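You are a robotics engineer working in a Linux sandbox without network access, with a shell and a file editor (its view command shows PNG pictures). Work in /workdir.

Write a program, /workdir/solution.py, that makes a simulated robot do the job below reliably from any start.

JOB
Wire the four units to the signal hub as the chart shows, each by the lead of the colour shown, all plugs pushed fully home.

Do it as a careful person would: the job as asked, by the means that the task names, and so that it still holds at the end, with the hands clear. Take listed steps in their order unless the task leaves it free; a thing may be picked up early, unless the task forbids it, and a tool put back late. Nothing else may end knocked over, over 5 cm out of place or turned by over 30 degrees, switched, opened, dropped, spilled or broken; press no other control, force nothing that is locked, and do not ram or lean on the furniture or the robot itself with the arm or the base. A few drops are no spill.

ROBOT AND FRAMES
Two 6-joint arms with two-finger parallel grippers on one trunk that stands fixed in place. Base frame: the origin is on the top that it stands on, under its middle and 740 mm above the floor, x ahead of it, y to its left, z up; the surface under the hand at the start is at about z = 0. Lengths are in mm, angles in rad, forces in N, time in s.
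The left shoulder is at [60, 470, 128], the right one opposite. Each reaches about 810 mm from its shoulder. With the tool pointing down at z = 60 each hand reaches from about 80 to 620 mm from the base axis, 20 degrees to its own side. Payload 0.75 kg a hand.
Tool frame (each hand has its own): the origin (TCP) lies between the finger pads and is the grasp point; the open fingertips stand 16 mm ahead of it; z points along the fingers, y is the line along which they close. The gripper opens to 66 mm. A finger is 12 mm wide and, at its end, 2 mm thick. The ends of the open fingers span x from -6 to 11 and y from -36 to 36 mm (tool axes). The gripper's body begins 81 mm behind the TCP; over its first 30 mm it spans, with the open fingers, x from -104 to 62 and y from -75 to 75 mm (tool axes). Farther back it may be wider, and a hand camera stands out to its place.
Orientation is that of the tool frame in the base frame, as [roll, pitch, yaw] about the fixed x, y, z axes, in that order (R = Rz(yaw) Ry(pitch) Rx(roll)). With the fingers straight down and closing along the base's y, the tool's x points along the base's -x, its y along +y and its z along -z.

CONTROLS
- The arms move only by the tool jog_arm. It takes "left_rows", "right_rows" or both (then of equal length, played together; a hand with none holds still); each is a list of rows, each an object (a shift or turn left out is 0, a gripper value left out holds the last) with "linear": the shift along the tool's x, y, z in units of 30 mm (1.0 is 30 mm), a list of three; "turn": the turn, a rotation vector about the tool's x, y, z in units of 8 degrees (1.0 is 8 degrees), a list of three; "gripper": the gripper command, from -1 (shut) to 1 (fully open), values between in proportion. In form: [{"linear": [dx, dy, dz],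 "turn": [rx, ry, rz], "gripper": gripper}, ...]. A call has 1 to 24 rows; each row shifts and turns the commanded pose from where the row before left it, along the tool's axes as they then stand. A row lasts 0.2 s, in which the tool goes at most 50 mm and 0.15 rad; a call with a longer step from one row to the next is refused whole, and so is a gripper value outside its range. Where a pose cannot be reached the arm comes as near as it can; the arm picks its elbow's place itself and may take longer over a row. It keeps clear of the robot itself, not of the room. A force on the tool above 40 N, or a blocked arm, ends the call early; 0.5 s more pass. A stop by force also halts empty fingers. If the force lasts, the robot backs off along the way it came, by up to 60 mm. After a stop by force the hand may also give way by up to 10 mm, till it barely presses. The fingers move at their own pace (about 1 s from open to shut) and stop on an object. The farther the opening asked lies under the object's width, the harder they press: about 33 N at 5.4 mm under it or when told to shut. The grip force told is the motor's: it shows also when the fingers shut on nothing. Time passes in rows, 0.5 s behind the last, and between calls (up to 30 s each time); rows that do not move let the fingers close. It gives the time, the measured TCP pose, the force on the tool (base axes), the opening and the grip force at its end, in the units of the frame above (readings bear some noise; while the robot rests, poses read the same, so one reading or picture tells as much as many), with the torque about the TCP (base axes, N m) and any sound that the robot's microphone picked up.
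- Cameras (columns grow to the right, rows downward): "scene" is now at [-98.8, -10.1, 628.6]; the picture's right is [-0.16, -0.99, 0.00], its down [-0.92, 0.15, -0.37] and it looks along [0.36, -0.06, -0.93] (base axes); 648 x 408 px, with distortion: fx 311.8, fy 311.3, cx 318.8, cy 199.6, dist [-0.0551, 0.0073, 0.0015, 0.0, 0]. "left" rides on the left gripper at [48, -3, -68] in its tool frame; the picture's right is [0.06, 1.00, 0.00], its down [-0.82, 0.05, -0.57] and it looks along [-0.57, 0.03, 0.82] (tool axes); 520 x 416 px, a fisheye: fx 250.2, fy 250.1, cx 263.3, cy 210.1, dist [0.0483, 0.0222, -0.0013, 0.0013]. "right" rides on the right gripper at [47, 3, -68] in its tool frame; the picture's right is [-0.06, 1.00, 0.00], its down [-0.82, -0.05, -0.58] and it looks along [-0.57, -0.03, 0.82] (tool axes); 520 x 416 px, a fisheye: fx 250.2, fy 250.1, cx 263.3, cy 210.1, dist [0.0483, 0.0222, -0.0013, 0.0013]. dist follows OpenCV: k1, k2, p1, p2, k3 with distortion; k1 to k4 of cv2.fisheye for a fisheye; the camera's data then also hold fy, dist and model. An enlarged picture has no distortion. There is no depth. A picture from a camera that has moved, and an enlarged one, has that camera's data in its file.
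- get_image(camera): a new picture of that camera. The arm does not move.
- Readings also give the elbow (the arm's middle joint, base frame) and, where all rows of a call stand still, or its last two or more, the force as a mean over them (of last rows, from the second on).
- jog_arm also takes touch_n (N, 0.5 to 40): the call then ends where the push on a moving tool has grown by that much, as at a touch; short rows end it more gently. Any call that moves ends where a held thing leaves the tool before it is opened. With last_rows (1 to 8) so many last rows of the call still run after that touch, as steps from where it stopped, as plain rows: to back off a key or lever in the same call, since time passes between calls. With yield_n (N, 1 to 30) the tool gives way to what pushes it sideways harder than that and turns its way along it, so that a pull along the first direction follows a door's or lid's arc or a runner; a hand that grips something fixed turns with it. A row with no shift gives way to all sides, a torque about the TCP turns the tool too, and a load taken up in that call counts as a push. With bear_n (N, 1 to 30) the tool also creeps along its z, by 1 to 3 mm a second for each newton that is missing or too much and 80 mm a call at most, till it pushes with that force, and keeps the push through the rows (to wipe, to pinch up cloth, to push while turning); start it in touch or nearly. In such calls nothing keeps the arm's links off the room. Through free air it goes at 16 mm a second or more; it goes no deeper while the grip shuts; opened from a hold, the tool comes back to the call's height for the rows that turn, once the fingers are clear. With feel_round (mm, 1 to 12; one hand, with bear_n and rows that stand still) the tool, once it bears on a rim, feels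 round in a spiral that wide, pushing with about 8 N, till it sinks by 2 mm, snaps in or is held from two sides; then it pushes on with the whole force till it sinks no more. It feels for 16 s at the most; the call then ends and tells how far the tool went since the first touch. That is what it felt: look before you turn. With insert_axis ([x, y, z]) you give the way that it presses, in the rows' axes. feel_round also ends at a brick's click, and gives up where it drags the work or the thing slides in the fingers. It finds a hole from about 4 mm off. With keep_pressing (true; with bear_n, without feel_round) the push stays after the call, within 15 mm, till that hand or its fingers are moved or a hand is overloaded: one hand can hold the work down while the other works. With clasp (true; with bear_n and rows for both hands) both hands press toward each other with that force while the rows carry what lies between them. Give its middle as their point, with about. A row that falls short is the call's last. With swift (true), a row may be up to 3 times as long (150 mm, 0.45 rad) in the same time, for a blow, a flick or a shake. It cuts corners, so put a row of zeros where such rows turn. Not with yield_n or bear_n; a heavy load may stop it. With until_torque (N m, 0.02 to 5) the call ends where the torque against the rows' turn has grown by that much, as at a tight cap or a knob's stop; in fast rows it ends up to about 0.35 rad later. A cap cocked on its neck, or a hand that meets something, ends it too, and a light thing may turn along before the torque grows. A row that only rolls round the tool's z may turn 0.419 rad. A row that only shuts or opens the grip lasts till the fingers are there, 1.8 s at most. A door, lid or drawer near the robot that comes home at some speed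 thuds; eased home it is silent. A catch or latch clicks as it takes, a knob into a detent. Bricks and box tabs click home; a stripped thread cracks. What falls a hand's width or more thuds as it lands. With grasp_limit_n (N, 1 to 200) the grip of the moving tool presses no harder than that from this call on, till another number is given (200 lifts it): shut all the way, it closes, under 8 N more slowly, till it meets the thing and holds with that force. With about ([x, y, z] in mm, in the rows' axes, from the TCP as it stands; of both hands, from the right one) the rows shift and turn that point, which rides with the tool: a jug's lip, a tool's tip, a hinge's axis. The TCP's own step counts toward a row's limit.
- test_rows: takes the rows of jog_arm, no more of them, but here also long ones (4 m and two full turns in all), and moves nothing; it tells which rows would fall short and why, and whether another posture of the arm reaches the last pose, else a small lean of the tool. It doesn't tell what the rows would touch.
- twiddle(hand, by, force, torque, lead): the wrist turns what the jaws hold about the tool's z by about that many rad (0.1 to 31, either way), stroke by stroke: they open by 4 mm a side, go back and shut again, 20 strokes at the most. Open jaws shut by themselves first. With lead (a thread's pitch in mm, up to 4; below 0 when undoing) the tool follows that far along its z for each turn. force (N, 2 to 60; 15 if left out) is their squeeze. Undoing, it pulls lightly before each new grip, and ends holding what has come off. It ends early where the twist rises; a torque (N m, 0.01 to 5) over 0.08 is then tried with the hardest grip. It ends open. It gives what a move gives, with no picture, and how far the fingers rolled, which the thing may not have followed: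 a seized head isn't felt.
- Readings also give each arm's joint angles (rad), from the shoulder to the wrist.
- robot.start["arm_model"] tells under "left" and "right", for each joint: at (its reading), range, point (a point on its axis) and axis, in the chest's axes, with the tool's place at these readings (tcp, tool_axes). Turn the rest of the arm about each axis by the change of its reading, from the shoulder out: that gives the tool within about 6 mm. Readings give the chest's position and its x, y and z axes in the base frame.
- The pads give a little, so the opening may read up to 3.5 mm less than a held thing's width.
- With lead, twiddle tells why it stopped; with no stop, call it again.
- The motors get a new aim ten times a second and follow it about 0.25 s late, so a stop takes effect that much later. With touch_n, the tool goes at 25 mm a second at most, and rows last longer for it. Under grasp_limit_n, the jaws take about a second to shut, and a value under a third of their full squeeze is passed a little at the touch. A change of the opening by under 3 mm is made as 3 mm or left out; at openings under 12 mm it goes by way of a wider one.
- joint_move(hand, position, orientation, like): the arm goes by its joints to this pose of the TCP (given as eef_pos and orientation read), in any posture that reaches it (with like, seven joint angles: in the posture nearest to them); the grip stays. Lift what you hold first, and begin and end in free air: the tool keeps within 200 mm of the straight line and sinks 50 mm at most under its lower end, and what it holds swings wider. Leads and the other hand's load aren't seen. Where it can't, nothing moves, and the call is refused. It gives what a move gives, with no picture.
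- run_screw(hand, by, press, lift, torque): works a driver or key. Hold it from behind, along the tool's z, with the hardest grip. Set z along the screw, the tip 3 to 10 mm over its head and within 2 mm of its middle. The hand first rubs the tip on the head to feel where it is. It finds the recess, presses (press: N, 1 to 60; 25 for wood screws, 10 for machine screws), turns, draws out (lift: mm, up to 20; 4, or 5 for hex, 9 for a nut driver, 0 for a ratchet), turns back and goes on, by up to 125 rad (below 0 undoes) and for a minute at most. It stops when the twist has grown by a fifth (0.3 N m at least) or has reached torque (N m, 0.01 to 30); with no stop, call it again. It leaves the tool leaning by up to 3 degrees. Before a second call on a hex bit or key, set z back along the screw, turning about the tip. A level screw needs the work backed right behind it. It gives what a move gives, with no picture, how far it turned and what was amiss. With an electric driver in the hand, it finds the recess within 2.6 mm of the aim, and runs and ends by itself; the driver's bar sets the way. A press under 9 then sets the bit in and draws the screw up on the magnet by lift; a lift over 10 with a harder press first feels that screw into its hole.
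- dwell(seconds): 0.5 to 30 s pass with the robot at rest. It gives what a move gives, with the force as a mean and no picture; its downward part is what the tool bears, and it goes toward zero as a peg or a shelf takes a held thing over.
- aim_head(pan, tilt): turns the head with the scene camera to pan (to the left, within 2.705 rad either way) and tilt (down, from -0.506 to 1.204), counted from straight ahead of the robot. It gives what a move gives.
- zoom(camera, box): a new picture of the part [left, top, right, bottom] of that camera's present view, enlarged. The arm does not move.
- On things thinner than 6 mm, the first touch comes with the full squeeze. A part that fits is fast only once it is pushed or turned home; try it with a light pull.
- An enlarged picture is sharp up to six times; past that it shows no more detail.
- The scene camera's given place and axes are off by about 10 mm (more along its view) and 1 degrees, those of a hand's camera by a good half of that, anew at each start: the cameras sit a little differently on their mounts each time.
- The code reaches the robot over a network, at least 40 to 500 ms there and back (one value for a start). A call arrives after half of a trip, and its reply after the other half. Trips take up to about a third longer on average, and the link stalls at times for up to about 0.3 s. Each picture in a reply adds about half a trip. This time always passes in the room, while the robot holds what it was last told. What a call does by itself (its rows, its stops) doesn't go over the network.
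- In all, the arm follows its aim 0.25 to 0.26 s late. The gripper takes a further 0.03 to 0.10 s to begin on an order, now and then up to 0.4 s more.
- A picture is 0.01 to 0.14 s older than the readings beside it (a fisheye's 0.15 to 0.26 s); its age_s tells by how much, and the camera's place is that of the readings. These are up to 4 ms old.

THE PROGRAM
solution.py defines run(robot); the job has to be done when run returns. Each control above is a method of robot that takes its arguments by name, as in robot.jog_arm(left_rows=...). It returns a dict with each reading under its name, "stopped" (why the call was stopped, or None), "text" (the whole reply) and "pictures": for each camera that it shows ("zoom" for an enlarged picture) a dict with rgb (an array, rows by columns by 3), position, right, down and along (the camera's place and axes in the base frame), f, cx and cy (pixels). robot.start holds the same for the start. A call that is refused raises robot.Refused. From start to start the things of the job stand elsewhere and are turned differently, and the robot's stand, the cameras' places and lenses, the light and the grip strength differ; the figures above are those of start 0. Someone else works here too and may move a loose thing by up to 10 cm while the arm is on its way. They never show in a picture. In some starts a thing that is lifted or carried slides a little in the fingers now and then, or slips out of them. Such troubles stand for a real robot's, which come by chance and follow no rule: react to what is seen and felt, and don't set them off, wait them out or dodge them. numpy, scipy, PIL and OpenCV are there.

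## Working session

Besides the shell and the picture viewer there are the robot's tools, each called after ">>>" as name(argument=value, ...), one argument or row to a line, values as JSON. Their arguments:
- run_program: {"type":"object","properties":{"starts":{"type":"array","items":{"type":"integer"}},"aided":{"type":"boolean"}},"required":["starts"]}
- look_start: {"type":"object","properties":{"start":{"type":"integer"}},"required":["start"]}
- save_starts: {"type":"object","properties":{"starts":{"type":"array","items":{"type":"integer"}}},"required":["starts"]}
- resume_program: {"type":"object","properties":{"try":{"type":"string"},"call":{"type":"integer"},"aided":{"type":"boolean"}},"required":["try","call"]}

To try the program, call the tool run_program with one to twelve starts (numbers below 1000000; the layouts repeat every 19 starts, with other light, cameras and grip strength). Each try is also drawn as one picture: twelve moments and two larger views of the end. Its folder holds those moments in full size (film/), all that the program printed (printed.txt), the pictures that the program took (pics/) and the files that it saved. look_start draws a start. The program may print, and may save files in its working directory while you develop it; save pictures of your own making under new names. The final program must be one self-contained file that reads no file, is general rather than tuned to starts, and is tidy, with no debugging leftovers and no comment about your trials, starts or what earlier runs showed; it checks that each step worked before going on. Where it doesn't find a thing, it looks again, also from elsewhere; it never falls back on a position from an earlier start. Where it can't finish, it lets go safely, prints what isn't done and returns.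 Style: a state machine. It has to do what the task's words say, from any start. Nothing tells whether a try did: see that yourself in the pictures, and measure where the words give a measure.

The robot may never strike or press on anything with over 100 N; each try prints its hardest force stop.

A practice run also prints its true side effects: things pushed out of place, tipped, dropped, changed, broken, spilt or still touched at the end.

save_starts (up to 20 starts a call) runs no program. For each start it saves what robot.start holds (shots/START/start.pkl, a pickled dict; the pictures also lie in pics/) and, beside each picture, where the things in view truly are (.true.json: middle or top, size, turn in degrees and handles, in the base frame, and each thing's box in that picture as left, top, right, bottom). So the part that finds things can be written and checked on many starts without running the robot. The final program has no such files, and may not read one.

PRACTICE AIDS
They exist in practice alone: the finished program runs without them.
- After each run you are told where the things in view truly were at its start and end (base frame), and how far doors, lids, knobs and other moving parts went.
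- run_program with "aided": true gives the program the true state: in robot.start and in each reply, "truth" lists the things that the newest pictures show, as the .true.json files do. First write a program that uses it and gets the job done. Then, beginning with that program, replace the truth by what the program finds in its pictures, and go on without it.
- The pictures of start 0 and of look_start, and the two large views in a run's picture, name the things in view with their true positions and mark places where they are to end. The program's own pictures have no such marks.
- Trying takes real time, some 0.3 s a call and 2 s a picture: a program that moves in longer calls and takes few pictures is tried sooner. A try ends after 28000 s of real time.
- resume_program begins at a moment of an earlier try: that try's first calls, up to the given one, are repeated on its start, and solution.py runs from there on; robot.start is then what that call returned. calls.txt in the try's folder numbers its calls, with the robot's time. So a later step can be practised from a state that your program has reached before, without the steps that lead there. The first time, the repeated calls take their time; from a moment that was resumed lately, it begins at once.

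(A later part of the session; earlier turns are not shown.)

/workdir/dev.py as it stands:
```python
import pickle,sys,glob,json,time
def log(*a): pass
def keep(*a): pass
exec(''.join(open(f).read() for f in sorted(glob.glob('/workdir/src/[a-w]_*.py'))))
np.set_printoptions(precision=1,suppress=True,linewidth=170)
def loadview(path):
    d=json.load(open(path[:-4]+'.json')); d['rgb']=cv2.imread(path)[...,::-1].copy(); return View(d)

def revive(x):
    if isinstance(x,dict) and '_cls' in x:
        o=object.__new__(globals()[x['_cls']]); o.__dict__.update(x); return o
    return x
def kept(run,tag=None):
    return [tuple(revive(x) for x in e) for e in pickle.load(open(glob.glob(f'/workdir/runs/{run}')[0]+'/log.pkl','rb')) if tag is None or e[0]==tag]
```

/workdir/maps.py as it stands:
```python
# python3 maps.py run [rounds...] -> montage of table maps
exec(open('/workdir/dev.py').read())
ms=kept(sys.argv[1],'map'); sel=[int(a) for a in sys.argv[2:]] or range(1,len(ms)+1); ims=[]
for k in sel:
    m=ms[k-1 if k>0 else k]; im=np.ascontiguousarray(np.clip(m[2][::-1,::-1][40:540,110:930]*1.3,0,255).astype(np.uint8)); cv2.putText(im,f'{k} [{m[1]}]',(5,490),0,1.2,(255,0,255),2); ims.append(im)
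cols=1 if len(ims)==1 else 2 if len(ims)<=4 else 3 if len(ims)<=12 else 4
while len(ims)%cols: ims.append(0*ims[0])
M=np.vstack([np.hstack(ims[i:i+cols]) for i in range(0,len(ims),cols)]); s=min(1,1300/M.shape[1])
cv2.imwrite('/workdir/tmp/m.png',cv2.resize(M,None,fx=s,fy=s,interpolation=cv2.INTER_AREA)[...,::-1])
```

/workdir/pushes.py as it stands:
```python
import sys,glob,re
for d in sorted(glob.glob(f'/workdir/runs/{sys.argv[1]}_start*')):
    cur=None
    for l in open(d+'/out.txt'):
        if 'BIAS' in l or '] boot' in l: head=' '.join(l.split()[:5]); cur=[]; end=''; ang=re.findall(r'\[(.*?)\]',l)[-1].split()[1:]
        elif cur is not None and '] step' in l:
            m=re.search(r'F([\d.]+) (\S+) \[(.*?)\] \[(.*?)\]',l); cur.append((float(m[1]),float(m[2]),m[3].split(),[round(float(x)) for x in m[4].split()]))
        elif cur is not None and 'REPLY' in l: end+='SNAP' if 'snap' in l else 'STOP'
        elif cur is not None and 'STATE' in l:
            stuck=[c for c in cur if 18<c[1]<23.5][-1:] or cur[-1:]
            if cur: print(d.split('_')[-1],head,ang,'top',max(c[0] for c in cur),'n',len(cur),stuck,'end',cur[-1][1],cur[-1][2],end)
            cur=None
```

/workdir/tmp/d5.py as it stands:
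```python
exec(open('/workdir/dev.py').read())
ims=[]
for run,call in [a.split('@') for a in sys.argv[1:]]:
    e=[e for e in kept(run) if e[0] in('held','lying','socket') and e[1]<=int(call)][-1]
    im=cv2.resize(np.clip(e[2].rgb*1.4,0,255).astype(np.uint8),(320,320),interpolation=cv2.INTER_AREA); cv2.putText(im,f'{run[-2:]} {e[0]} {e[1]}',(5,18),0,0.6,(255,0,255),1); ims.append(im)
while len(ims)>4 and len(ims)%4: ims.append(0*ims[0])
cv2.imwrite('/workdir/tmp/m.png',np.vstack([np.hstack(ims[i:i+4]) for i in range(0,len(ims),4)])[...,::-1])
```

```bash
cd /workdir && python3 summ.py 041 | grep -A1 -E 'start(1035|1026|1033|1052)' | cut -c1-1600; python3 pushes.py 041 | grep 1035 | cut -c1-230
```

```text
start1026 All plugs are home. 
    | Rblu>6 e0 snap 17 | Lblu>0(12,-13,-30,0) e1 snap 17 | Lgre>N | Rgre>7 e0 snap 14 | Lgre>N(24,0,0,-55) | Lgre>2 <<366:green plug does not show where>> | Rgre>2 <<377:green plug does not show where>> | Rgre>N(24,-8,0,-55) | Lgre>2 <<414:fingers are 15.4 mm apart and >> | Lgre>2(22,0,0,-7) e6 snap 17 | Lyel>4(22,-13,-30,0) e0 snap 14 | Ryel>N(22,13,15,0) | Lyel>1 e1 snap 17 | Lred>5(22,0,0,-12) e0 snap 17 | Lred>N | Rred>3 e1 snap 20 | PRESS <859:stopped in row 2 (right hand): the arm was blocked; the commande> 20 <884:None ['heard: pop']> 8 <896:None ['heard: thud']> | Rred>3(22,0,15,-7) <<913:a cable rides on plug>> | Lred>N(24,0,0,-55) | Rred>3 e0 <994:stopped in row 1 (right hand): the arm was blocked; the commande> 23 | PRESS <1021:stopped in row 2 (right hand): the arm was blocked; the commande> 26 11 <1055:None ['heard: thud']> | Rred>3 <<1071:a cable rides on plug>> | Lred>N(24,0,0,-55) | Rred>3 e4 snap 20
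start1033 All plugs are home. 
    | Rblu>6 e0 snap 14 | Rblu>N | Lblu>0 e0 snap 17 | Lgre>N(22,0,0,-7) | Rgre>7 e0 snap 17 | Lgre>N(24,0,0,-55) | Lgre>2 e0 snap 17 | Lyel>4(12,0,15,0) <<435:a cable rides on plug>> | Lred>N(24,0,0,-55) | Lred>5 <485:tug> <<486:left arm was held up on its wa>> | Lred>N(24,0,0,-55) | Lred>5 e0 snap 17 | Lred>N(12,0,0,-12) <<595:a cable rides on plug>> | Lred>N(24,8,0,-55) | Rred>3(22,0,-15,0) <<645:a cable rides on plug>> | Lred>N(24,8,0,-55) <<665:fingers are 0.0 mm apart and d>> | Lred>N(24,8,0,-55) <<679:fingers are 0.4 mm apart and d>> | Lred>N(24,8,0,-55) | Rred>3 <<727:a cable rides on plug>> | Lred>N(10,0,0,-55) | Rred>3(22,0,0,-12) e0 snap 17 | Lyel>4(12,0,15,0) e0 snap 14 | Lyel>N(24,0,0,-55) | Lyel>1 e2 snap 17
start1035 <run_path>._Enough: call budget used up 
    | Lgre>N | Rgre>7 e0 snap 14 | Rgre>2 e0 snap 17 | Rblu>6(22,0,0,-12) <257:stopped in row 2 (right hand): the held thing left the tool; the> <<258:right arm was held up on its w>> | Rblu>N(24,0,0,-55) | Rblu>6 <<301:a cable rides on plug>> | Rblu>N(24,0,0,-55) | Rblu>6(22,0,15,0) <<350:held plug cannot be made out>> | Rblu>6 e0 snap 14 | Lblu>0(22,-13,15,-12) <<447:a cable rides on plug>> | Rblu>N(24,0,0,-55) | Lblu>0 e0 snap 14 | Lred>5 e1 snap 14 | Lred>N | Rred>3 e0 snap 14 | Ryel>N | Lyel>4 e0 snap 17 | Ryel>1 e0 26 | PRESS 26 11 | Lyel>1 e0 26 | PRESS 26 14 | Lyel>1 e4 26 | PRESS 26 14 | Lyel>1 e2 26 | PRESS 26 11 | Lyel>1 e2 26 | PRESS 26 14 | Lyel>1 e2 26 | PRESS 26 14 | Lyel>1 e2 26 | PRESS 26 11 | Lyel>1 e0 26 | PRESS 26 14 | Lyel>1 e2 26 | PRESS
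--
start1052 All plugs are home. 
    | Rblu>6 e0 snap 14 | Rblu>N | Lblu>0 e1 snap 17 | Lgre>N | Rgre>7 e0 snap 14 | Lgre>2 e2 snap 20 | Lred>5 e0 snap 14 | Lred>N | Rred>3 e4 snap 20 | Ryel>N | Lyel>4 e2 snap 14 | Lyel>1 e4 <768:stopped in row 2 (left hand): the arm was blocked; the commanded> 26 | PRESS 26 8 | Lyel>1 e0 snap 17
start1035 [163] BIAS right green 7 ['0.2', '0.4'] top 14.0 n 13 [(11.0, 22.3, ['-0.1', '-0.4'], [-21, -3, 2])] end 32.6 ['-0.2', '0.1'] SNAP
start1035 [222] BIAS right green 2 ['-0.1', '-0.'] top 17.0 n 11 [(14.0, 22.1, ['-0.3', '0.'], [-18, -7, 3])] end 32.2 ['-0.4', '0.2'] SNAP
start1035 [405] BIAS right blue 6 ['-0.1', '-0.'] top 14.0 n 12 [(11.0, 21.6, ['-0.1', '-0.4'], [-19, -7, 3])] end 31.9 ['-0.3', '-0.3'] SNAP
start1035 [520] BIAS left blue 0 ['0.2', '0.3'] top 14.0 n 11 [(11.0, 22.0, ['-0.4', '0.2'], [-20, 11, 1])] end 32.4 ['-0.6', '0.2'] SNAP
start1035 [581] BIAS left red 5 ['-0.1', '-0.1'] top 14.0 n 13 [(11.0, 21.8, ['-0.2', '-0.3'], [-19, 7, 0])] end 32.0 ['-0.2', '-0.1'] SNAP
start1035 [675] BIAS right red 3 ['0.', '0.2'] top 14.0 n 10 [(11.0, 21.2, ['0.', '0.'], [-17, -7, 3])] end 31.9 ['-0.1', '0.3'] SNAP
start1035 [765] BIAS left yellow 4 ['-0.2', '-0.1'] top 17.0 n 12 [(14.0, 22.1, ['-0.2', '0.'], [-16, 2, 0])] end 32.0 ['0.', '0.3'] SNAP
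start1035 [831] BIAS right yellow 1 ['-0.3', '-0.2'] top 26.0 n 21 [(17.0, 21.9, ['-0.3', '0.'], [-22, -8, 0])] end 30.3 ['0.2', '0.'] 
start1035 [871] boot 6.5 [] top 26.0 n 17 [(26.0, 28.8, ['1.1', '-0.9'], [-21, -7, 0])] end 28.8 ['1.1', '-0.9'] 
start1035 [904] boot 13.6 [] top 11.0 n 7 [(11.0, 35.3, ['22.2', '3.5'], [7, 16, -2])] end 35.3 ['22.2', '3.5'] 
start1035 [973] BIAS left yellow 1 ['-0.', '0.2'] top 26.0 n 20 [(14.0, 22.1, ['-0.5', '0.'], [-20, 9, 1])] end 29.1 ['-0.9', '0.1'] 
start1035 [1012] boot 7.1 [] top 26.0 n 17 [(26.0, 28.2, ['0.', '-1.2'], [-20, -6, 0])] end 28.2 ['0.', '-1.2'] 
start1035 [1049] boot 13.6 [] top 14.0 n 6 [(14.0, 39.2, ['28.9', '4.6'], [2, 7, -2])] end 39.2 ['28.9', '4.6'] 
start1035 [1112] BIAS left yellow 1 ['-0.5', '0.2'] top 26.0 n 22 [(14.0, 22.1, ['-0.5', '0.3'], [-23, 15, 0])] end 29.2 ['-1.', '0.1'] 
start1035 [1154] boot 7.1 [] top 26.0 n 17 [(26.0, 28.9, ['0.7', '0.'], [-23, -10, 1])] end 28.9 ['0.7', '0.'] 
start1035 [1187] boot 13.6 [] top 14.0 n 8 [(14.0, 45.4, ['25.2', '6.5'], [6, 16, -3])] end 45.4 ['25.2', '6.5'] 
start1035 [1259] BIAS left yellow 1 ['-0.1', '0.1'] top 26.0 n 22 [(14.0, 22.0, ['-0.4', '0.'], [-16, 4, 2])] end 30.0 ['-0.7', '0.1'] 
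start1035 [1301] boot 6.2 [] top 26.0 n 17 [(26.0, 28.6, ['-0.3', '-0.1'], [-21, -6, -1])] end 28.6 ['-0.3', '-0.1'] 
start1035 [1333] boot 13.6 [] top 11.0 n 7 [(11.0, 12.2, ['12.8', '4.2'], [6, 11, -2])] end 12.2 ['12.8', '4.2'] 
start1035 [1399] BIAS left yellow 1 ['-0.3', '0.'] top 26.0 n 22 [(17.0, 22.3, ['-0.1', '0.3'], [-23, 13, -2])] end 29.6 ['-0.6', '0.1'] 
start1035 [1437] boot 6.5 [] top 26.0 n 17 [(26.0, 28.5, ['0.3', '-0.8'], [-23, -12, 1])] end 28.5 ['0.3', '-0.8'] 
start1035 [1476] boot 13.6 [] top 14.0 n 8 [(14.0, 42.8, ['26.6', '6.1'], [6, 16, 1])] end 42.8 ['26.6', '6.1'] 
start1035 [1547] BIAS left yellow 1 ['-0.4', '-0.3'] top 26.0 n 23 [(14.0, 22.1, ['-0.3', '-0.2'], [-19, 9, 0])] end 29.1 ['-0.8', '0.'] 
start1035 [1585] boot 6.5 [] top 26.0 n 17 [(26.0, 28.3, ['1.1', '-0.5'], [-19, -4, 2])] end 28.3 ['1.1', '-0.5'] 
start1035 [1623] boot 13.6 [] top 14.0 n 7 [(14.0, 52.3, ['23.2', '5.7'], [6, 16, 0])] end 52.3 ['23.2', '5.7'] 
start1035 [1700] BIAS left yellow 1 ['-0.1', '-0.1'] top 26.0 n 21 [(17.0, 22.3, ['-0.1', '0.3'], [-22, 10, -2])] end 29.1 ['-0.5', '0.4'] 
start1035 [1741] boot 7.1 [] top 26.0 n 17 [(26.0, 27.8, ['-0.3', '-0.5'], [-23, -10, 0])] end 27.8 ['-0.3', '-0.5'] 
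start1035 [1776] boot 13.6 [] top 11.0 n 6 [(11.0, 35.0, ['20.6', '4.4'], [7, 15, -2])] end 35.0 ['20.6', '4.4'] 
start1035 [1844] BIAS left yellow 1 ['-0.1', '0.'] top 26.0 n 23 [(14.0, 22.2, ['-0.6', '-0.5'], [-21, 10, -1])] end 29.2 ['-1.', '-0.5'] 
start1035 [1885] boot 6.5 [] top 26.0 n 17 [(26.0, 28.6, ['0.7', '-0.9'], [-20, -4, 0])] end 28.6 ['0.7', '-0.9'] 
start1035 [1921] boot 13.6 [] top 14.0 n 6 [(14.0, 30.5, ['23.2', '5.3'], [3, 13, -1])] end 30.5 ['23.2', '5.3'] 
start1035 [1985] BIAS left yellow 1 ['-0.1', '0.1'] top 26.0 n 20 [(11.0, 21.7, ['0.2', '0.2'], [-20, 14, -1])] end 29.3 ['-0.7', '-0.2'] 
```

```bash
cd /workdir && cat src/d_plug.py
```

```text
# ---------------------------------------------------------------- seeing plugs and sockets

@dataclass
class Plug:
    colour: str
    centre: np.ndarray
    axis: np.ndarray

    @property
    def tip(self):
        return self.centre + TIP_AHEAD * self.axis

    def overlaps(self, other):
        return self.colour == other.colour and np.linalg.norm(self.centre - other.centre) < 12.0

    def carried(self, pose):
        return Plug(self.colour, pose.point(self.centre), pose.R @ self.axis)

    def surface(self, back=-HANDLE_LENGTH / 2, front=HANDLE_LENGTH / 2, radius=HANDLE_RADIUS):
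        """Points on the two rims of a cylinder round the plug's axis."""
        return np.vstack([ring(self.centre + along * self.axis, self.axis, radius) for along in (back, front)])


def ring(centre, axis, radius, count=48):
    angles = np.linspace(0, 2 * np.pi, count, endpoint=False)
    return centre + radius * np.c_[np.cos(angles), np.sin(angles)] @ frame(axis, [0.3, 0.1, 1.0])[:, 1:].T


class Outline:
    """The convex outline of some points in a picture."""

    def __init__(self, view, points):
        pixels = view.project(points)
        self.corners = pixels[cv2.convexHull(pixels.astype(np.float32), returnPoints=False)[:, 0]]
        self.sides = np.roll(self.corners, -1, axis=0) - self.corners
        self.lengths = np.linalg.norm(self.sides, axis=1)
        self.normals = self.sides[:, ::-1] * [1, -1] / self.lengths[:, None]

    def distance(self, pixels):
        """How far outside each pixel lies."""
        return (pixels @ self.normals.T - np.sum(self.normals * self.corners, axis=1)).max(1)

    def samples(self, count):
        """Evenly spread points with their outward normals."""
        ends = np.cumsum(self.lengths)
        way = np.linspace(0, ends[-1], count, endpoint=False)
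        side = np.searchsorted(ends, way, side="right")
        share = 1 - (ends[side] - way) / self.lengths[side]
        return self.corners[side] + share[:, None] * self.sides[side], self.normals[side]


def sample(image, pixels):
    pixels = np.asarray(pixels, np.float32)
    values = cv2.remap(image, pixels.reshape(len(pixels), -1, 2), None, cv2.INTER_LINEAR,
                       borderMode=cv2.BORDER_REPLICATE)
    return values.reshape(pixels.shape[:-1] + image.shape[2:])


def falling_edges(image, points, normals, reach):
    """Along each normal the place, within reach, where the image falls most."""
    gap = 3
    steps = np.arange(-int(reach) - gap, int(reach) + gap + 1)
    profiles = sample(image, points[:, None] + normals[:, None] * steps[:, None])
    fall = (profiles[:, :-2 * gap] - profiles[:, 2 * gap:]) * (1.0 - 0.4 * np.abs(steps[gap:-gap]) / reach)
    first = fall.argmax(1)
    window = np.take_along_axis(profiles, first[:, None] + np.arange(2 * gap + 1), axis=1)
    share = np.clip((window - window[:, -1:]) / np.maximum(window[:, :1] - window[:, -1:], 1e-3), 0, 1)
    return points + normals * (steps[first] + share.sum(1) - 0.5)[:, None]


def fit_plug(view, guess, held=False):
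    """The plug near the guess, from the outline of its handle, or None. If held, dark edges may be fingers."""
    colours = balanced(view.rgb)
    own = np.maximum(tint(colours, guess.colour), 0.0)
    others = [colour for colour in HUES if colour != guess.colour]
    darkest = 0.3 * np.percentile(colours.min(2), 90) if held else -1.0
    axes = frame(guess.axis, [0.3, 0.1, 1.0])

    def plug_at(x):
        return Plug(guess.colour, guess.centre + x[:3], unit(axes @ [1.0, *x[3:]]))

    def edges_near(plug, reach):
        points, normals = Outline(view, plug.surface()).samples(160)
        edges = falling_edges(own, points, normals, max(reach * view.scale(plug.centre), 3.0))
        inner, outer = sample(colours, edges - 4 * normals), sample(colours, edges + 4 * normals)
        inside = tint(inner, guess.colour)
        boot = Outline(view, plug.surface(-HANDLE_LENGTH / 2 - BOOT_LENGTH, -HANDLE_LENGTH / 2, BOOT_RADIUS))
        good = (view.shows(edges, 5) & (inside > 6.0 + 0.15 * inner.max(1)) & (tint(outer, guess.colour) < 0.6 * inside)
                & (outer.min(1) > darkest) & (vividness(outer, others) < VIVID) & (boot.distance(points) > 0))
        return edges[good], normals[good]

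    def offsets(x, edges):
        return Outline(view, plug_at(x).surface()).distance(edges) / view.scale(guess.centre)

    def refine(reaches):
        """How many edge points bear a fit out, and the fit."""
        x = np.zeros(5)
        for reach in reaches:
            edges, normals = edges_near(plug_at(x), reach)
            if len(edges) < 25:
                return 0, None
            x = least_squares(lambda x: np.r_[offsets(x, edges) / (0.06 * reach), x[:3] / 8.0, x[3:] / 0.3], x,
                              loss="cauchy" if reach < 6 else "soft_l1", x_scale=[1, 1, 1, 0.05, 0.05]).x
        plug = plug_at(x)
        close = np.abs(offsets(x, edges)) < 0.2
        along = unit(np.diff(view.project([plug.centre, plug.tip]), axis=0)[0])
        ahead, aside = np.array([along, along[::-1] * [1, -1]]) @ normals[close].T
        bounded = min((aside > 0.7).sum(), (aside < -0.7).sum()) >= 6 and (np.abs(ahead) > 0.5).sum() >= 8
        log("fit", plug.colour, len(edges), close.sum(), (aside > 0.7).sum(), (aside < -0.7).sum(), (ahead > 0.5).sum(), (ahead < -0.5).sum())  # dev
        return (close.sum(), plug) if bounded and close.sum() >= max(36, 0.7 * len(edges)) else (0, None)

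    return max((refine(reaches) for reaches in ((2.5, 1.5, 0.8), (5.0, 2.0, 0.8), (10.0, 5.0, 2.0, 0.8))),
               key=lambda fit: fit[0])[1]


def pin_covered(view, plug):
    """Whether a cable lies across the pin: its colour shows on the pin and, unlike a reflection, on both sides."""
    across = unit(np.cross(plug.axis, plug.centre - view.p))
    points = [[plug.centre + along * plug.axis + aside * across for aside in (-5.0, -2.0, 0.0, 2.0, 5.0)]
              for along in np.arange(HANDLE_LENGTH / 2, TIP_AHEAD + 6.0, 0.7)]
    pixels = view.project(points)
    in_view = Outline(view, plug.surface(radius=HANDLE_RADIUS + 0.5)).distance(pixels) > 2.0
    colours = sample(balanced(view.rgb), pixels)
    for colour in HUES:
        vivid = ((vividness(colours, [colour]) > VIVID) & in_view).reshape(-1, 5)
        if (vivid[:-7, 1:4].sum(1) >= 2).sum() >= 3 and vivid[:, 0].any() and vivid[:, 4].any():
            return True
    return False


def handle_covered(view, plug):
    """Whether another lead's cable lies over the handle."""
    across = unit(np.cross(plug.axis, plug.centre - view.p))
    pixels = view.project([plug.centre + along * plug.axis + aside * across
                           for along in np.linspace(-12.0, 12.0, 25) for aside in np.linspace(-5.0, 5.0, 11)])
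    others = [colour for colour in HUES if colour != plug.colour]
    return np.mean(vividness(sample(balanced(view.rgb), pixels), others) > VIVID) > 0.1


def boot_behind(view, plug):
    """Whether what shows behind the handle is the black boot and not the gleaming pin."""
    across = unit(np.cross(plug.axis, plug.centre - view.p))
    pixels = view.project([plug.centre - back * plug.axis + aside * across for aside in np.linspace(-2.4, 2.4, 5)
                           for back in HANDLE_LENGTH / 2 + np.arange(1.0, BOOT_LENGTH)])
    in_view = (Outline(view, plug.surface(radius=HANDLE_RADIUS + 0.5)).distance(pixels) > 2.0) & view.shows(pixels)
    return (sample(balanced(view.rgb), pixels).min(1)[in_view] > 45.0).sum() <= 0.2 * in_view.sum()


def fit_socket(view, guess, inward, plug=None):
    """The middle of the socket near the guess, in the plane of its face, or None."""
    value = -smooth(view.rgb, 0.6).mean(2)
    axes = frame(inward, UP)
    scale = view.scale(guess)
    hidden = [] if plug is None else [Outline(view, plug.surface(0.0, TIP_AHEAD, PIN_RADIUS + 0.6)),
                                      Outline(view, plug.surface())]
    centre, radius = guess, SOCKET_RADIUS
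    for reach in (3.0, 1.5, 0.6):
        points, normals = Outline(view, ring(centre, inward, radius)).samples(72)
        edges = falling_edges(value, points, normals, max(reach * scale, 3.0))
        inner, outer = edges - 3 * normals, edges + 3 * normals
        good = view.shows(outer, 1) & (sample(value, inner) > 0.55 * sample(value, outer))
        for outline in hidden:
            good &= outline.distance(inner) > 0
        if good.sum() < 20:
            return None
        flat = (view.on_plane(edges[good], guess, inward) - guess) @ axes[:, 1:]

        def misfit(x):
            return np.r_[(np.linalg.norm(flat - x[:2], axis=1) - x[2]) / (0.08 * reach), (x[2] - SOCKET_RADIUS) / 0.05]

        fit = least_squares(misfit, [*((centre - guess) @ axes[:, 1:]), radius], loss="cauchy")
        centre, radius = guess + axes[:, 1:] @ fit.x[:2], fit.x[2]
    close = np.abs(fit.fun[:-1]) * 0.08 * reach < 0.2
    log("socket", good.sum(), close.sum(), radius)  # dev
    return centre if close.sum() >= 20 and abs(radius - SOCKET_RADIUS) < 0.4 else None


def fingertip_rays(lens, pictures):
    """The rays to the inner corners of both open fingertips, from pictures with differing grounds; or None."""
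    left, top, right, bottom = lens.box([[6.0, y, z] for y in (-64, 64) for z in (0, 90)] + [[6.0, 0.0, -15.0]])
    value = np.max([rgb.max(2) / np.percentile(rgb.max(2), 80) for rgb in pictures], axis=0)[top:bottom, left:right]
    fine = 3
    value = cv2.resize(smooth(value, 0.5), None, fx=fine, fy=fine, interpolation=cv2.INTER_CUBIC)
    black = (value < 0.5).astype(np.uint8)
    _, labels, stats, _ = cv2.connectedComponentsWithStats(cv2.morphologyEx(black, cv2.MORPH_OPEN, disc(4)))
    fingers = 1 + np.argsort(-stats[1:, cv2.CC_STAT_AREA])[:2]
    if len(fingers) < 2:
        return None
    corners = []
    for side, finger in zip((-1, 1), sorted(fingers, key=lambda label: stats[label, 0])):
        rows, columns = np.nonzero(black & cv2.dilate((labels == finger).astype(np.uint8), disc(4)))
        best = np.argmin(0.7 * side * columns + rows)
        corners.append(np.array([columns[best] + 0.5 - 0.5 * side, rows[best]]) / fine + [left - 0.5, top - 0.5])
    return lens.rays(corners)


def fingertips(width):
    return np.array([[6.0, -width / 2, 16.0], [6.0, width / 2, 16.0]])


class TableMap:
    """What lies at one height in front of the rig, from above: row and column are x and y in mm from a corner."""

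    SHAPE = (600, 1040)

    def __init__(self, views, rig, height):
        self.views = views
        self.corner = np.array([-80.0, -520.0, height])
        self.rgb = np.zeros((*self.SHAPE, 3), np.uint8)
        self.seen = np.zeros(self.SHAPE, bool)
        for view in views:
            image, shown = view.flatten(self.corner, np.array([0.0, 1.0, 0.0]), np.array([1.0, 0.0, 0.0]), self.SHAPE)
            self.rgb[shown] = image[shown]
            self.seen |= shown
        rows, columns = np.mgrid[:self.SHAPE[0], :self.SHAPE[1]]
        self.seen &= rig.local(np.dstack([rows, columns, 0 * rows]) + self.corner)[..., 0] < 30
        colours = smooth(self.rgb, 0.6)
        value, chroma = colours.max(2), np.ptp(colours, axis=2)
        self.dark = np.clip(2.0 - value / (0.3 * np.median(value[self.seen])), 0, 1) * self.seen
        self.masks = {}
        neutral = balanced(self.rgb)
        for colour in HUES:
            vivid = cv2.dilate(vividness(neutral, [colour]), disc(3)) > VIVID
            mask = colour_mask(self.rgb, colour) & self.seen & vivid
            self.masks[colour] = (mask & (chroma > 0.45 * cv2.dilate(chroma * mask, disc(3)))).astype(np.float32)
        self.coloured = np.max(list(self.masks.values()), axis=0)

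    def pixels(self, points):
        return (np.asarray(points) - self.corner)[..., 1::-1]

    def shows_at(self, point, place):
        """Whether a point above the map's height appears at a place in one of the views."""
        images = [view.on_plane(view.project(point), self.corner)[0] for view in self.views]
        return any(np.linalg.norm(image - place) < 12 for image in images)

    def share(self, image, centres, yaws, along, across):
        """The mean of an image over a patch that lies at each of the centres, turned by each of the yaws."""
        u, v = (grid.ravel() for grid in np.meshgrid(along, across))
        cos, sin = np.cos(yaws)[:, None], np.sin(yaws)[:, None]
        patch = np.dstack([u * sin + v * cos, u * cos - v * sin])
        return sample(image, self.pixels(centres)[:, None, None] + patch).mean(2)

    def plugs(self, colour, known):
        """What looks like a plug of that colour away from the known places, the likeliest first."""
        mask = self.masks[colour]
        hidden = self.coloured - mask
        thick = cv2.GaussianBlur(mask, (0, 0), 4.0)
        found = []
        while thick.max() > 0.52 and len(found) < 8:
            row, column = np.unravel_index(thick.argmax(), thick.shape)
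            centre, yaw = self.corner + [row, column, 0], 0.0
            for shift, swing, count in ((12.0, np.pi, 36), (2.0, 0.2, 11)):
                steps = np.linspace(-shift, shift, 9)
                centres = centre + np.array([[x, y, 0.0] for x in steps for y in steps])
                yaws = yaw + np.linspace(-swing, swing, count)
                handle = self.share(mask + 0.6 * hidden, centres, yaws, range(-15, 16, 3), np.linspace(-6.5, 6.5, 6))
                beside = self.share(mask, centres, yaws, np.linspace(-15, 15, 7), [-11, -9.5, 9.5, 11])
                ends = self.share(mask, centres, yaws, [-22, -20, 20, 22], [-5, 0, 5])
                boot = self.share(np.maximum(self.dark, 0.3 * hidden), centres, yaws, [-26, -24, -22], [-2, 0, 2])
                score = handle - 0.5 * beside - 0.4 * ends + 0.4 * boot
                i, j = np.unravel_index(score.argmax(), score.shape)
                centre, yaw = centres[i], yaws[j]
            cv2.circle(thick, (int(column), int(row)), 10, 0.0, -1)
            ends = self.pixels([centre + way * 12 * direction(yaw) for way in (-1, 1)]).astype(int)
            cv2.line(thick, tuple(ends[0]), tuple(ends[1]), 0.0, 18)
            found.append((score[i, j], Plug(colour, centre, direction(yaw))))
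        found.sort(key=lambda entry: -entry[0])
        log("plugs", colour, [(round(float(s), 2), p.centre[:2].round().tolist(), round(np.degrees(yaw_of(p.axis)))) for s, p in found])  # dev
        plugs = []
        for score, plug in found:
            twice = any(plug.overlaps(other) for other in plugs)
            if score > 0.85 and not twice and not any(self.shows_at(place, plug.centre) for place in known):
                plugs.append(plug)
        return plugs

    def depth_in(self, socket, inward, colour):
        """How deep the pin of a plug of that colour is in a socket, or None if no such plug shows there."""
        depths = np.arange(4.0, PIN_LENGTH + 4.0)
        centres, yaws = socket + (depths[:, None] - TIP_AHEAD) * inward, np.array([yaw_of(inward)])
        maybe = 0.5 * self.masks[colour] + 0.5 * self.coloured
        handle = self.share(maybe, centres, yaws, np.linspace(-16, 16, 17), [-5, -2, 2, 5])[:, 0]
        ends = self.share(self.masks[colour], centres, yaws, [-23, -21, 21, 23], [-5, -2, 2, 5])[:, 0]
        score = handle - 0.3 * ends
        return float(depths[score > score.max() - 0.02].mean()) if handle.max() > 0.55 else None

    def clutter(self, plugs, ignored=None):
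        """Where cables and these plugs lie, without one plug and the start of its cable."""
        things = self.coloured.copy()
        for plug in plugs:
            ends = self.pixels([plug.centre - 28 * plug.axis, plug.tip]).round().astype(int)
            cv2.line(things, tuple(ends[0]), tuple(ends[1]), 1.0, 8)
        if ignored is not None:
            body = self.pixels(ignored.surface(-30.0, TIP_AHEAD + 2, HANDLE_RADIUS + 2.5)).round().astype(np.int32)
            cv2.fillConvexPoly(things, cv2.convexHull(body), 0.0)
        return things

    def way_along(self, colour, start, radius):
        """For each pixel of a lead how far along the cable it is from a circle round a place; else -1."""
        bridged = cv2.dilate(self.masks[colour], disc(7)) * np.maximum(self.coloured, self.dark)
        line = (cv2.dilate(np.maximum(self.masks[colour], bridged), disc(2)) > 0).astype(np.uint8)
        front = cv2.circle(np.zeros_like(line), tuple(self.pixels(start).round().astype(int)), radius, 1, -1) & line
        way = np.full(self.SHAPE, -1.0)
        for step in range(0, 600, 3):
            way[front > 0] = step
            front = cv2.dilate(front, disc(3)) & line & (way < 0)
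        return np.where(self.masks[colour] > 0, way, -1.0)

    def far_end(self, colour, start):
        """The end of the visible cable that begins nearest to a place, or None."""
        places = np.argwhere(cv2.erode(self.masks[colour], disc(1)) > 0) @ np.eye(2, 3) + self.corner
        if len(places) == 0:
            return None
        way = self.way_along(colour, places[np.linalg.norm(places - start, axis=1).argmin()], 6)
        return self.corner + [*np.unravel_index(way.argmax(), way.shape), 0]

    def cable_holds(self, colour, end):
        """Places to take a cable near its end: how far from the end, the place, and the direction to the end."""
        way = self.way_along(colour, end, 36)
        pixels = np.argwhere(way >= 0)
        ways = way[tuple(pixels.T)]
        holds = []
        for pixel in pixels[(ways >= 9) & (ways <= 130) & (ways % 9 == 0)]:
            near = np.linalg.norm(pixels - pixel, axis=1) < 10
            middle = pixels[near].mean(0)
            spread, axes = np.linalg.eigh(np.cov(pixels[near].T, bias=True))
            place = np.array([*(middle + self.corner[:2]), CABLE_RADIUS])
            if spread[1] > 6 * spread[0] > 0 and all(np.linalg.norm(place - hold[1]) > 7 for hold in holds):
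                rising = (pixels[near] - middle) @ axes[:, 1] @ ways[near] > 0
                holds.append((way[tuple(pixel)], place, np.r_[-axes[:, 1] if rising else axes[:, 1], 0.0]))
        return holds
```

```bash
cd /workdir && python3 tmp/d5.py 041_start1035@825 041_start1035@832 041_start1035@866 041_start1035@899 041_start1035@965 041_start1035@974 041_start1035@1008 041_start1035@1044 041_start1026@805 041_start1026@853 041_start1052@755 041_start1052@795; cp tmp/m.png tmp/m1.png; grep -n 'ROUND' runs/041_start1035/out.txt | sed -n '15,24p' | cut -c1-100;  grep -n 'BIAS\|boot' runs/041_start1026/out.txt runs/041_start1052/out.txt | cut -c1-90 | sed -n '8,14p;22,27p'
```

```text
654:[631] ROUND 15 home [0, 2, 5, 6, 7] {0: 28.75, 2: 29.5, 5: 28.5, 6: 31.0, 7: 32.5}
733:[693] ROUND 16 home [0, 2, 3, 5, 6, 7] {0: 29.0, 2: 29.5, 3: 29.5, 5: 28.5, 6: 31.0, 7: 32.5}
765:[719] ROUND 17 home [0, 2, 3, 5, 6, 7] {0: 29.0, 2: 29.0, 3: 29.5, 5: 28.5, 6: 31.0, 7: 32.5}
845:[785] ROUND 18 home [0, 2, 3, 4, 5, 6, 7] {0: 28.75, 2: 29.0, 3: 29.5, 4: 28.0, 5: 28.5, 6: 31.0
933:[860] ROUND 19 home [0, 2, 3, 4, 5, 6, 7] {0: 28.75, 1: 27.0, 2: 29.0, 3: 29.5, 4: 29.0, 5: 28.5
961:[896] ROUND 20 home [0, 2, 3, 4, 5, 6, 7] {0: 28.75, 1: 27.0, 2: 29.0, 3: 29.0, 4: 29.0, 5: 28.5
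987:[925] ROUND 21 home [0, 2, 3, 4, 5, 6, 7] {0: 29.0, 2: 29.0, 3: 29.5, 4: 29.0, 5: 28.5, 6: 31.0,
1077:[1001] ROUND 22 home [0, 2, 3, 4, 5, 6, 7] {0: 28.0, 1: 27.0, 2: 29.0, 3: 29.0, 4: 29.0, 5: 28.
1105:[1037] ROUND 23 home [0, 2, 3, 4, 5, 6, 7] {0: 28.0, 1: 27.5, 2: 29.0, 3: 29.5, 4: 29.0, 5: 28.
1130:[1069] ROUND 24 home [0, 2, 3, 4, 5, 6, 7] {0: 28.75, 2: 29.5, 3: 29.0, 4: 29.0, 5: 28.5, 6: 31
runs/041_start1026/out.txt:858:[819] BIAS right red 3 [ 0.   0.2 -0.2] [57.3 -0.4  0.2] 8.
runs/041_start1026/out.txt:883:[851] boot 6.8
runs/041_start1026/out.txt:903:[880] boot 13.8
runs/041_start1026/out.txt:1027:[982] BIAS right red 3 [-0.   0.   0.3] [57.3  0.   0.1] 8
runs/041_start1026/out.txt:1051:[1010] boot 6.8
runs/041_start1026/out.txt:1074:[1038] boot 13.5
runs/041_start1026/out.txt:1198:[1142] BIAS right red 3 [ 0.  -0.2  0.1] [57.3  0.6 -0.9] 
runs/041_start1052/out.txt:816:[754] BIAS left yellow 1 [-0.   0.2  0.1] [57.3 -0.1 -0.1] 
runs/041_start1052/out.txt:842:[787] boot 6.7
runs/041_start1052/out.txt:870:[821] boot 13.6
runs/041_start1052/out.txt:950:[884] BIAS left yellow 1 [ 0.   0.1 -0.2] [57.3 -0.1  0. ] 
```

View /workdir/tmp/m1.png

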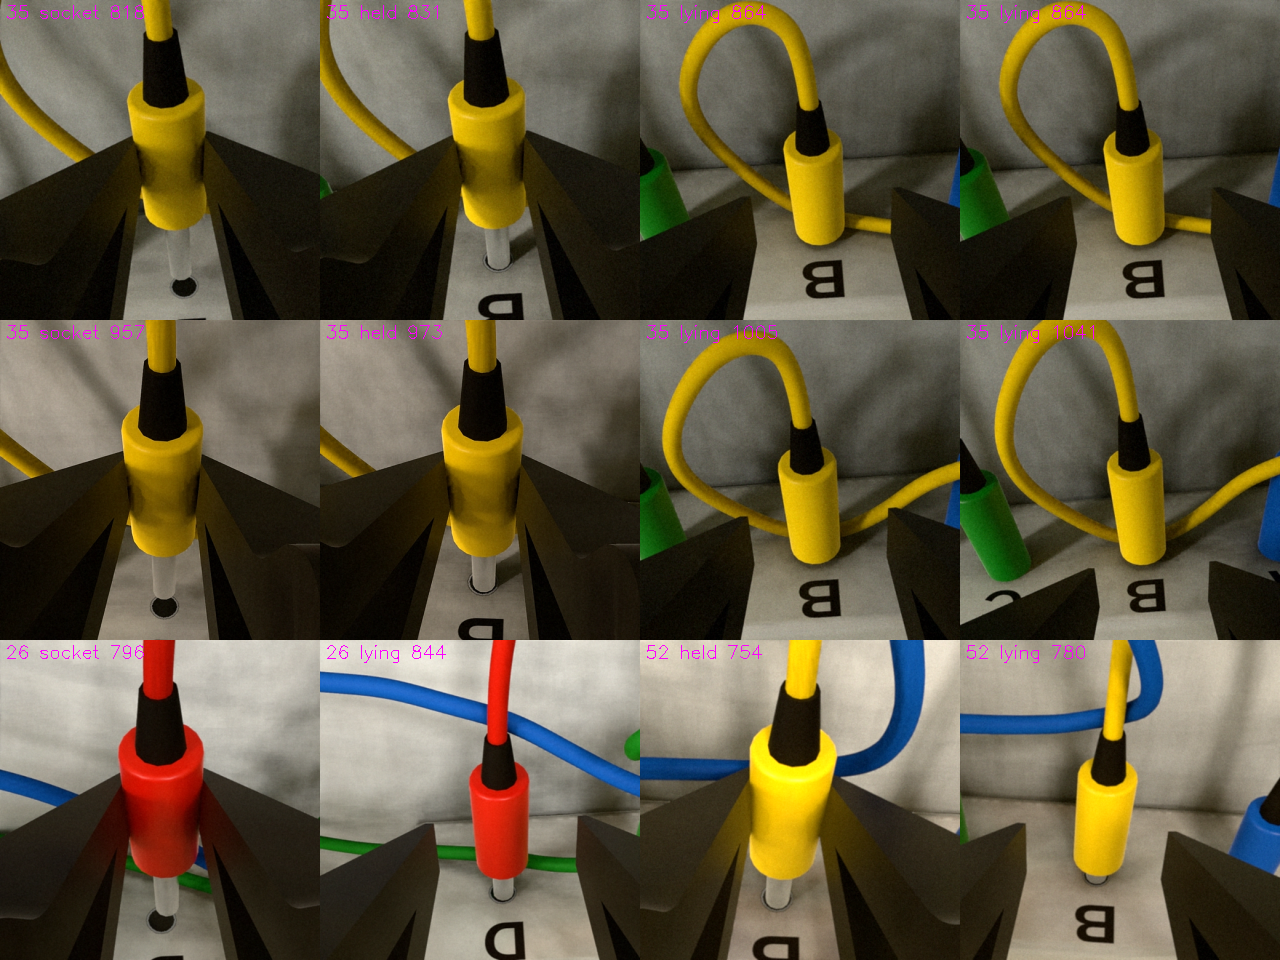

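```bash
cd /workdir && python3 maps.py 041_start1035 16 17 18 19 21 22 24 25 27; ls runs/041_start1035 runs/041_start1035/film | head -30; grep 'TASK\|SWEEP' runs/041_start1035/out.txt | tail -22 | cut -c1-330 | grep TASK | sed 's/array//g' | head -6
```

```text
runs/041_start1035:
calls.txt
film
film.png
log.pkl
out.txt
pics
printed.txt
solution.py

runs/041_start1035/film:
00_0s.png
01_72s.png
02_158s.png
03_346s.png
04_661s.png
05_910s.png
06_1126s.png
07_1545s.png
08_2107s.png
09_2593s.png
10_3028s.png
11_3495s.png
[693] TASK right Plug(colour='yellow', centre=([ 242.5, -173. ,    7.5]), axis=([0., 1., 0.])) Grasp(tilt=22.0, roll=0.0, skew=0.0, ahead=0.0) None Plug(colour='yellow', centre=([269.1,  59.2,   7.5]), axis=([0.8, 0.6, 0. ]))
[719] TASK left Plug(colour='yellow', centre=([266.5,  55.5,   7.5]), axis=([0.4, 0.9, 0. ])) Grasp(tilt=22.0, roll=0.0, skew=0.0, ahead=0.0) 4 None
[785] TASK right Plug(colour='yellow', centre=([ 229.5, -153.5,    7.5]), axis=([-0.9, -0.4,  0. ])) Grasp(tilt=22.0, roll=0.0, skew=0.0, ahead=0.0) 1 None
[925] TASK left Plug(colour='yellow', centre=([268.5,  60.5,   7.5]), axis=([0.7, 0.7, 0. ])) Grasp(tilt=22.0, roll=0.0, skew=0.0, ahead=0.0) 1 None
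[1069] TASK left Plug(colour='yellow', centre=([269.5,  59. ,   7.5]), axis=([0.7, 0.7, 0. ])) Grasp(tilt=22.0, roll=0.0, skew=0.0, ahead=0.0) 1 None
[1209] TASK left Plug(colour='yellow', centre=([270.5,  59. ,   7.5]), axis=([0.7, 0.7, 0. ])) Grasp(tilt=22.0, roll=0.0, skew=0.0, ahead=0.0) 1 None
```

View /workdir/tmp/m.png

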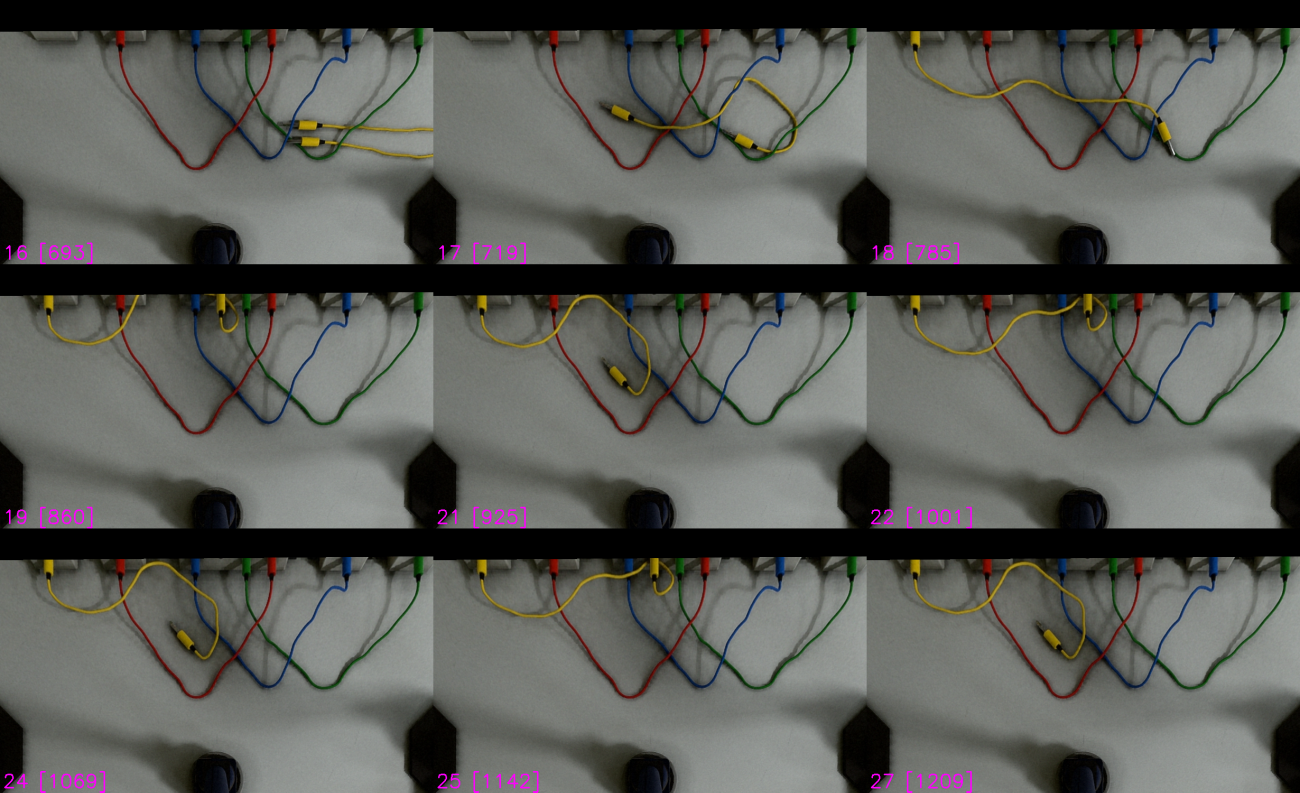

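```bash
cd /workdir && sed -n '858,925p' runs/041_start1026/out.txt | cut -c1-170 | grep -v 'fit \|settle'
```

```text
[819] BIAS right red 3 [ 0.   0.2 -0.2] [57.3 -0.4  0.2] 8.47
[820] step 2.0 F2.0 11.6 [-0.4 -0.2] [-4.3 -9.  -0.3]
[821] step 2.0 F2.0 12.4 [ 0.  -0.1] [ -6.  -10.9   0.4]
[822] step 2.0 F5.0 13.7 [-0.3 -0.2] [-7.3 -4.7  2.7]
[823] step 2.0 F8.0 16.5 [-0.7 -0. ] [-9.5 -3.5 -2. ]
[824] step 2.0 F8.0 19.4 [-0.6 -0. ] [-10.1  -8.3  -2. ]
[825] step 2.0 F8.0 19.8 [-0.5 -0. ] [-12.5  -7.9  -0.8]
[826] step 2.0 F11.0 20.8 [-0.3 -0.1] [-13.3  -7.    0.4]
[827] step 2.0 F14.0 21.3 [-0.2 -0.1] [-17.2  -6.9  -1.1]
[828] step 2.0 F17.0 21.9 [-0.2 -0. ] [-20.1  -8.7  -0.4]
[829] step 2.0 F20.0 30.6 [-0.2  0.1] [-19.2  -3.5   1. ]
[830]    REPLY None ['heard: snap']
[830] step 2.0 F20.0 32.2 [-0.1 -0.1] [-23.9  -5.9   4.5]
[831] step 2.0 F14.0 32.1 [-0.5  0.4] [ 2.5 -8.6 -5.9]
[832] STATE withdraw
[835] ANCHOR 1.9 [169.2 -12.   89.6] None
[838] STATE choose
[840] ROUND 17 home [0, 1, 2, 3, 4, 5, 6, 7] {0: 32.0, 1: 32.5, 2: 32.0, 3: 15.0, 4: 32.5, 5: 32.0, 6: 32.5, 7: 32.0}
[840] STATE press
[844] lying [274.9 -47.8  33.2] -1.24 -0.54 moved [ 0.3  1.6 -0.8]
[851] boot 6.8
[852] step 2.0 F2.0 15.2 [0.1 0.1] [-5.7 -8.   1.5]
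[853] step 2.0 F5.0 15.2 [ 0.2 -0.1] [ -9.7 -10.    1.6]
[854] step 2.0 F8.0 16.6 [ 0.  -0.2] [-11.6  -8.6   1.7]
[855] step 2.0 F11.0 19.2 [-0.2 -0.1] [-14.3  -8.7   1.8]
[856] step 2.0 F11.0 19.4 [-0.1 -0.1] [-16.8 -10.9   2.8]
[857] step 2.0 F14.0 19.4 [ 0.1 -0.3] [-20.  -14.2   2.4]
[858] step 2.0 F17.0 19.5 [ 0.1 -0.4] [-24.  -15.1   1.7]
[859]    REPLY stopped in row 2 (right hand): the arm was blocked; the commanded pose is now the measured one ['stopped in row 2 (right hand): the arm was blocked; the co
[859] step 2.0 F20.0 19.8 [ 0.2 -0.7] [-2.2 -2.4  0.8]
[860] STATE withdraw
[865] STATE choose
[867] ROUND 18 home [0, 1, 2, 4, 5, 6, 7] {0: 32.0, 1: 32.5, 2: 32.0, 3: 20.0, 4: 32.5, 5: 32.0, 6: 32.0, 7: 32.0}
[867] STATE unplug
[871] lying [279.  -47.9  32.7] -1.04 -0.2 moved [-0.6  1.5 -1.3]
[880] boot 13.8
[881] step 2.0 F2.0 -19.1 [-0.9 -0.2] [ 4.5  2.2 -5.6]
[882] step 2.0 F5.0 -17.3 [-0.2 -0.2] [ 8.5  6.5 -4. ]
[883] step 2.0 F5.0 -16.8 [-0.3 -0.1] [ 9.5 10.  -3.2]
[884]    REPLY None ['heard: pop']
[884] step 2.0 F8.0 0.6 [4.  1.9] [ 3.1  9.3 -2.6]
[885] step 2.0 F8.0 23.4 [7.7 3. ] [ 4.7 10.1 -3.6]
[886] STATE put_away
[887] STATE lay_down
[890] held [-4.1 -0.  13.1] [-47.6  -0.7  28.2] 19.19
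[892] STATE withdraw
[896]    REPLY None ['heard: thud']
[897] STATE choose
[899] ROUND 19 home [0, 1, 2, 4, 5, 6, 7] {0: 32.0, 1: 32.5, 2: 32.0, 4: 32.5, 5: 32.0, 6: 32.0, 7: 32.0}
[899] plugs red [(1.4, [227.0, -182.0], -77), (1.36, [308.0, 234.0], -1), (1.36, [308.0, 234.0], -2)]
[899] SWEEP 3 False
[899]   option red [ 227. -182.] left (3.9756836593151093, 1.7256836593151093, Grasp(tilt=32.0, roll=0.0, skew=15.0, ahead=-7.0)) False 7.96
[899]   option red [ 227. -182.] right (3.142350325981776, 1.7256836593151093, Grasp(tilt=22.0, roll=0.0, skew=15.0, ahead=-7.0)) True 4.13
```

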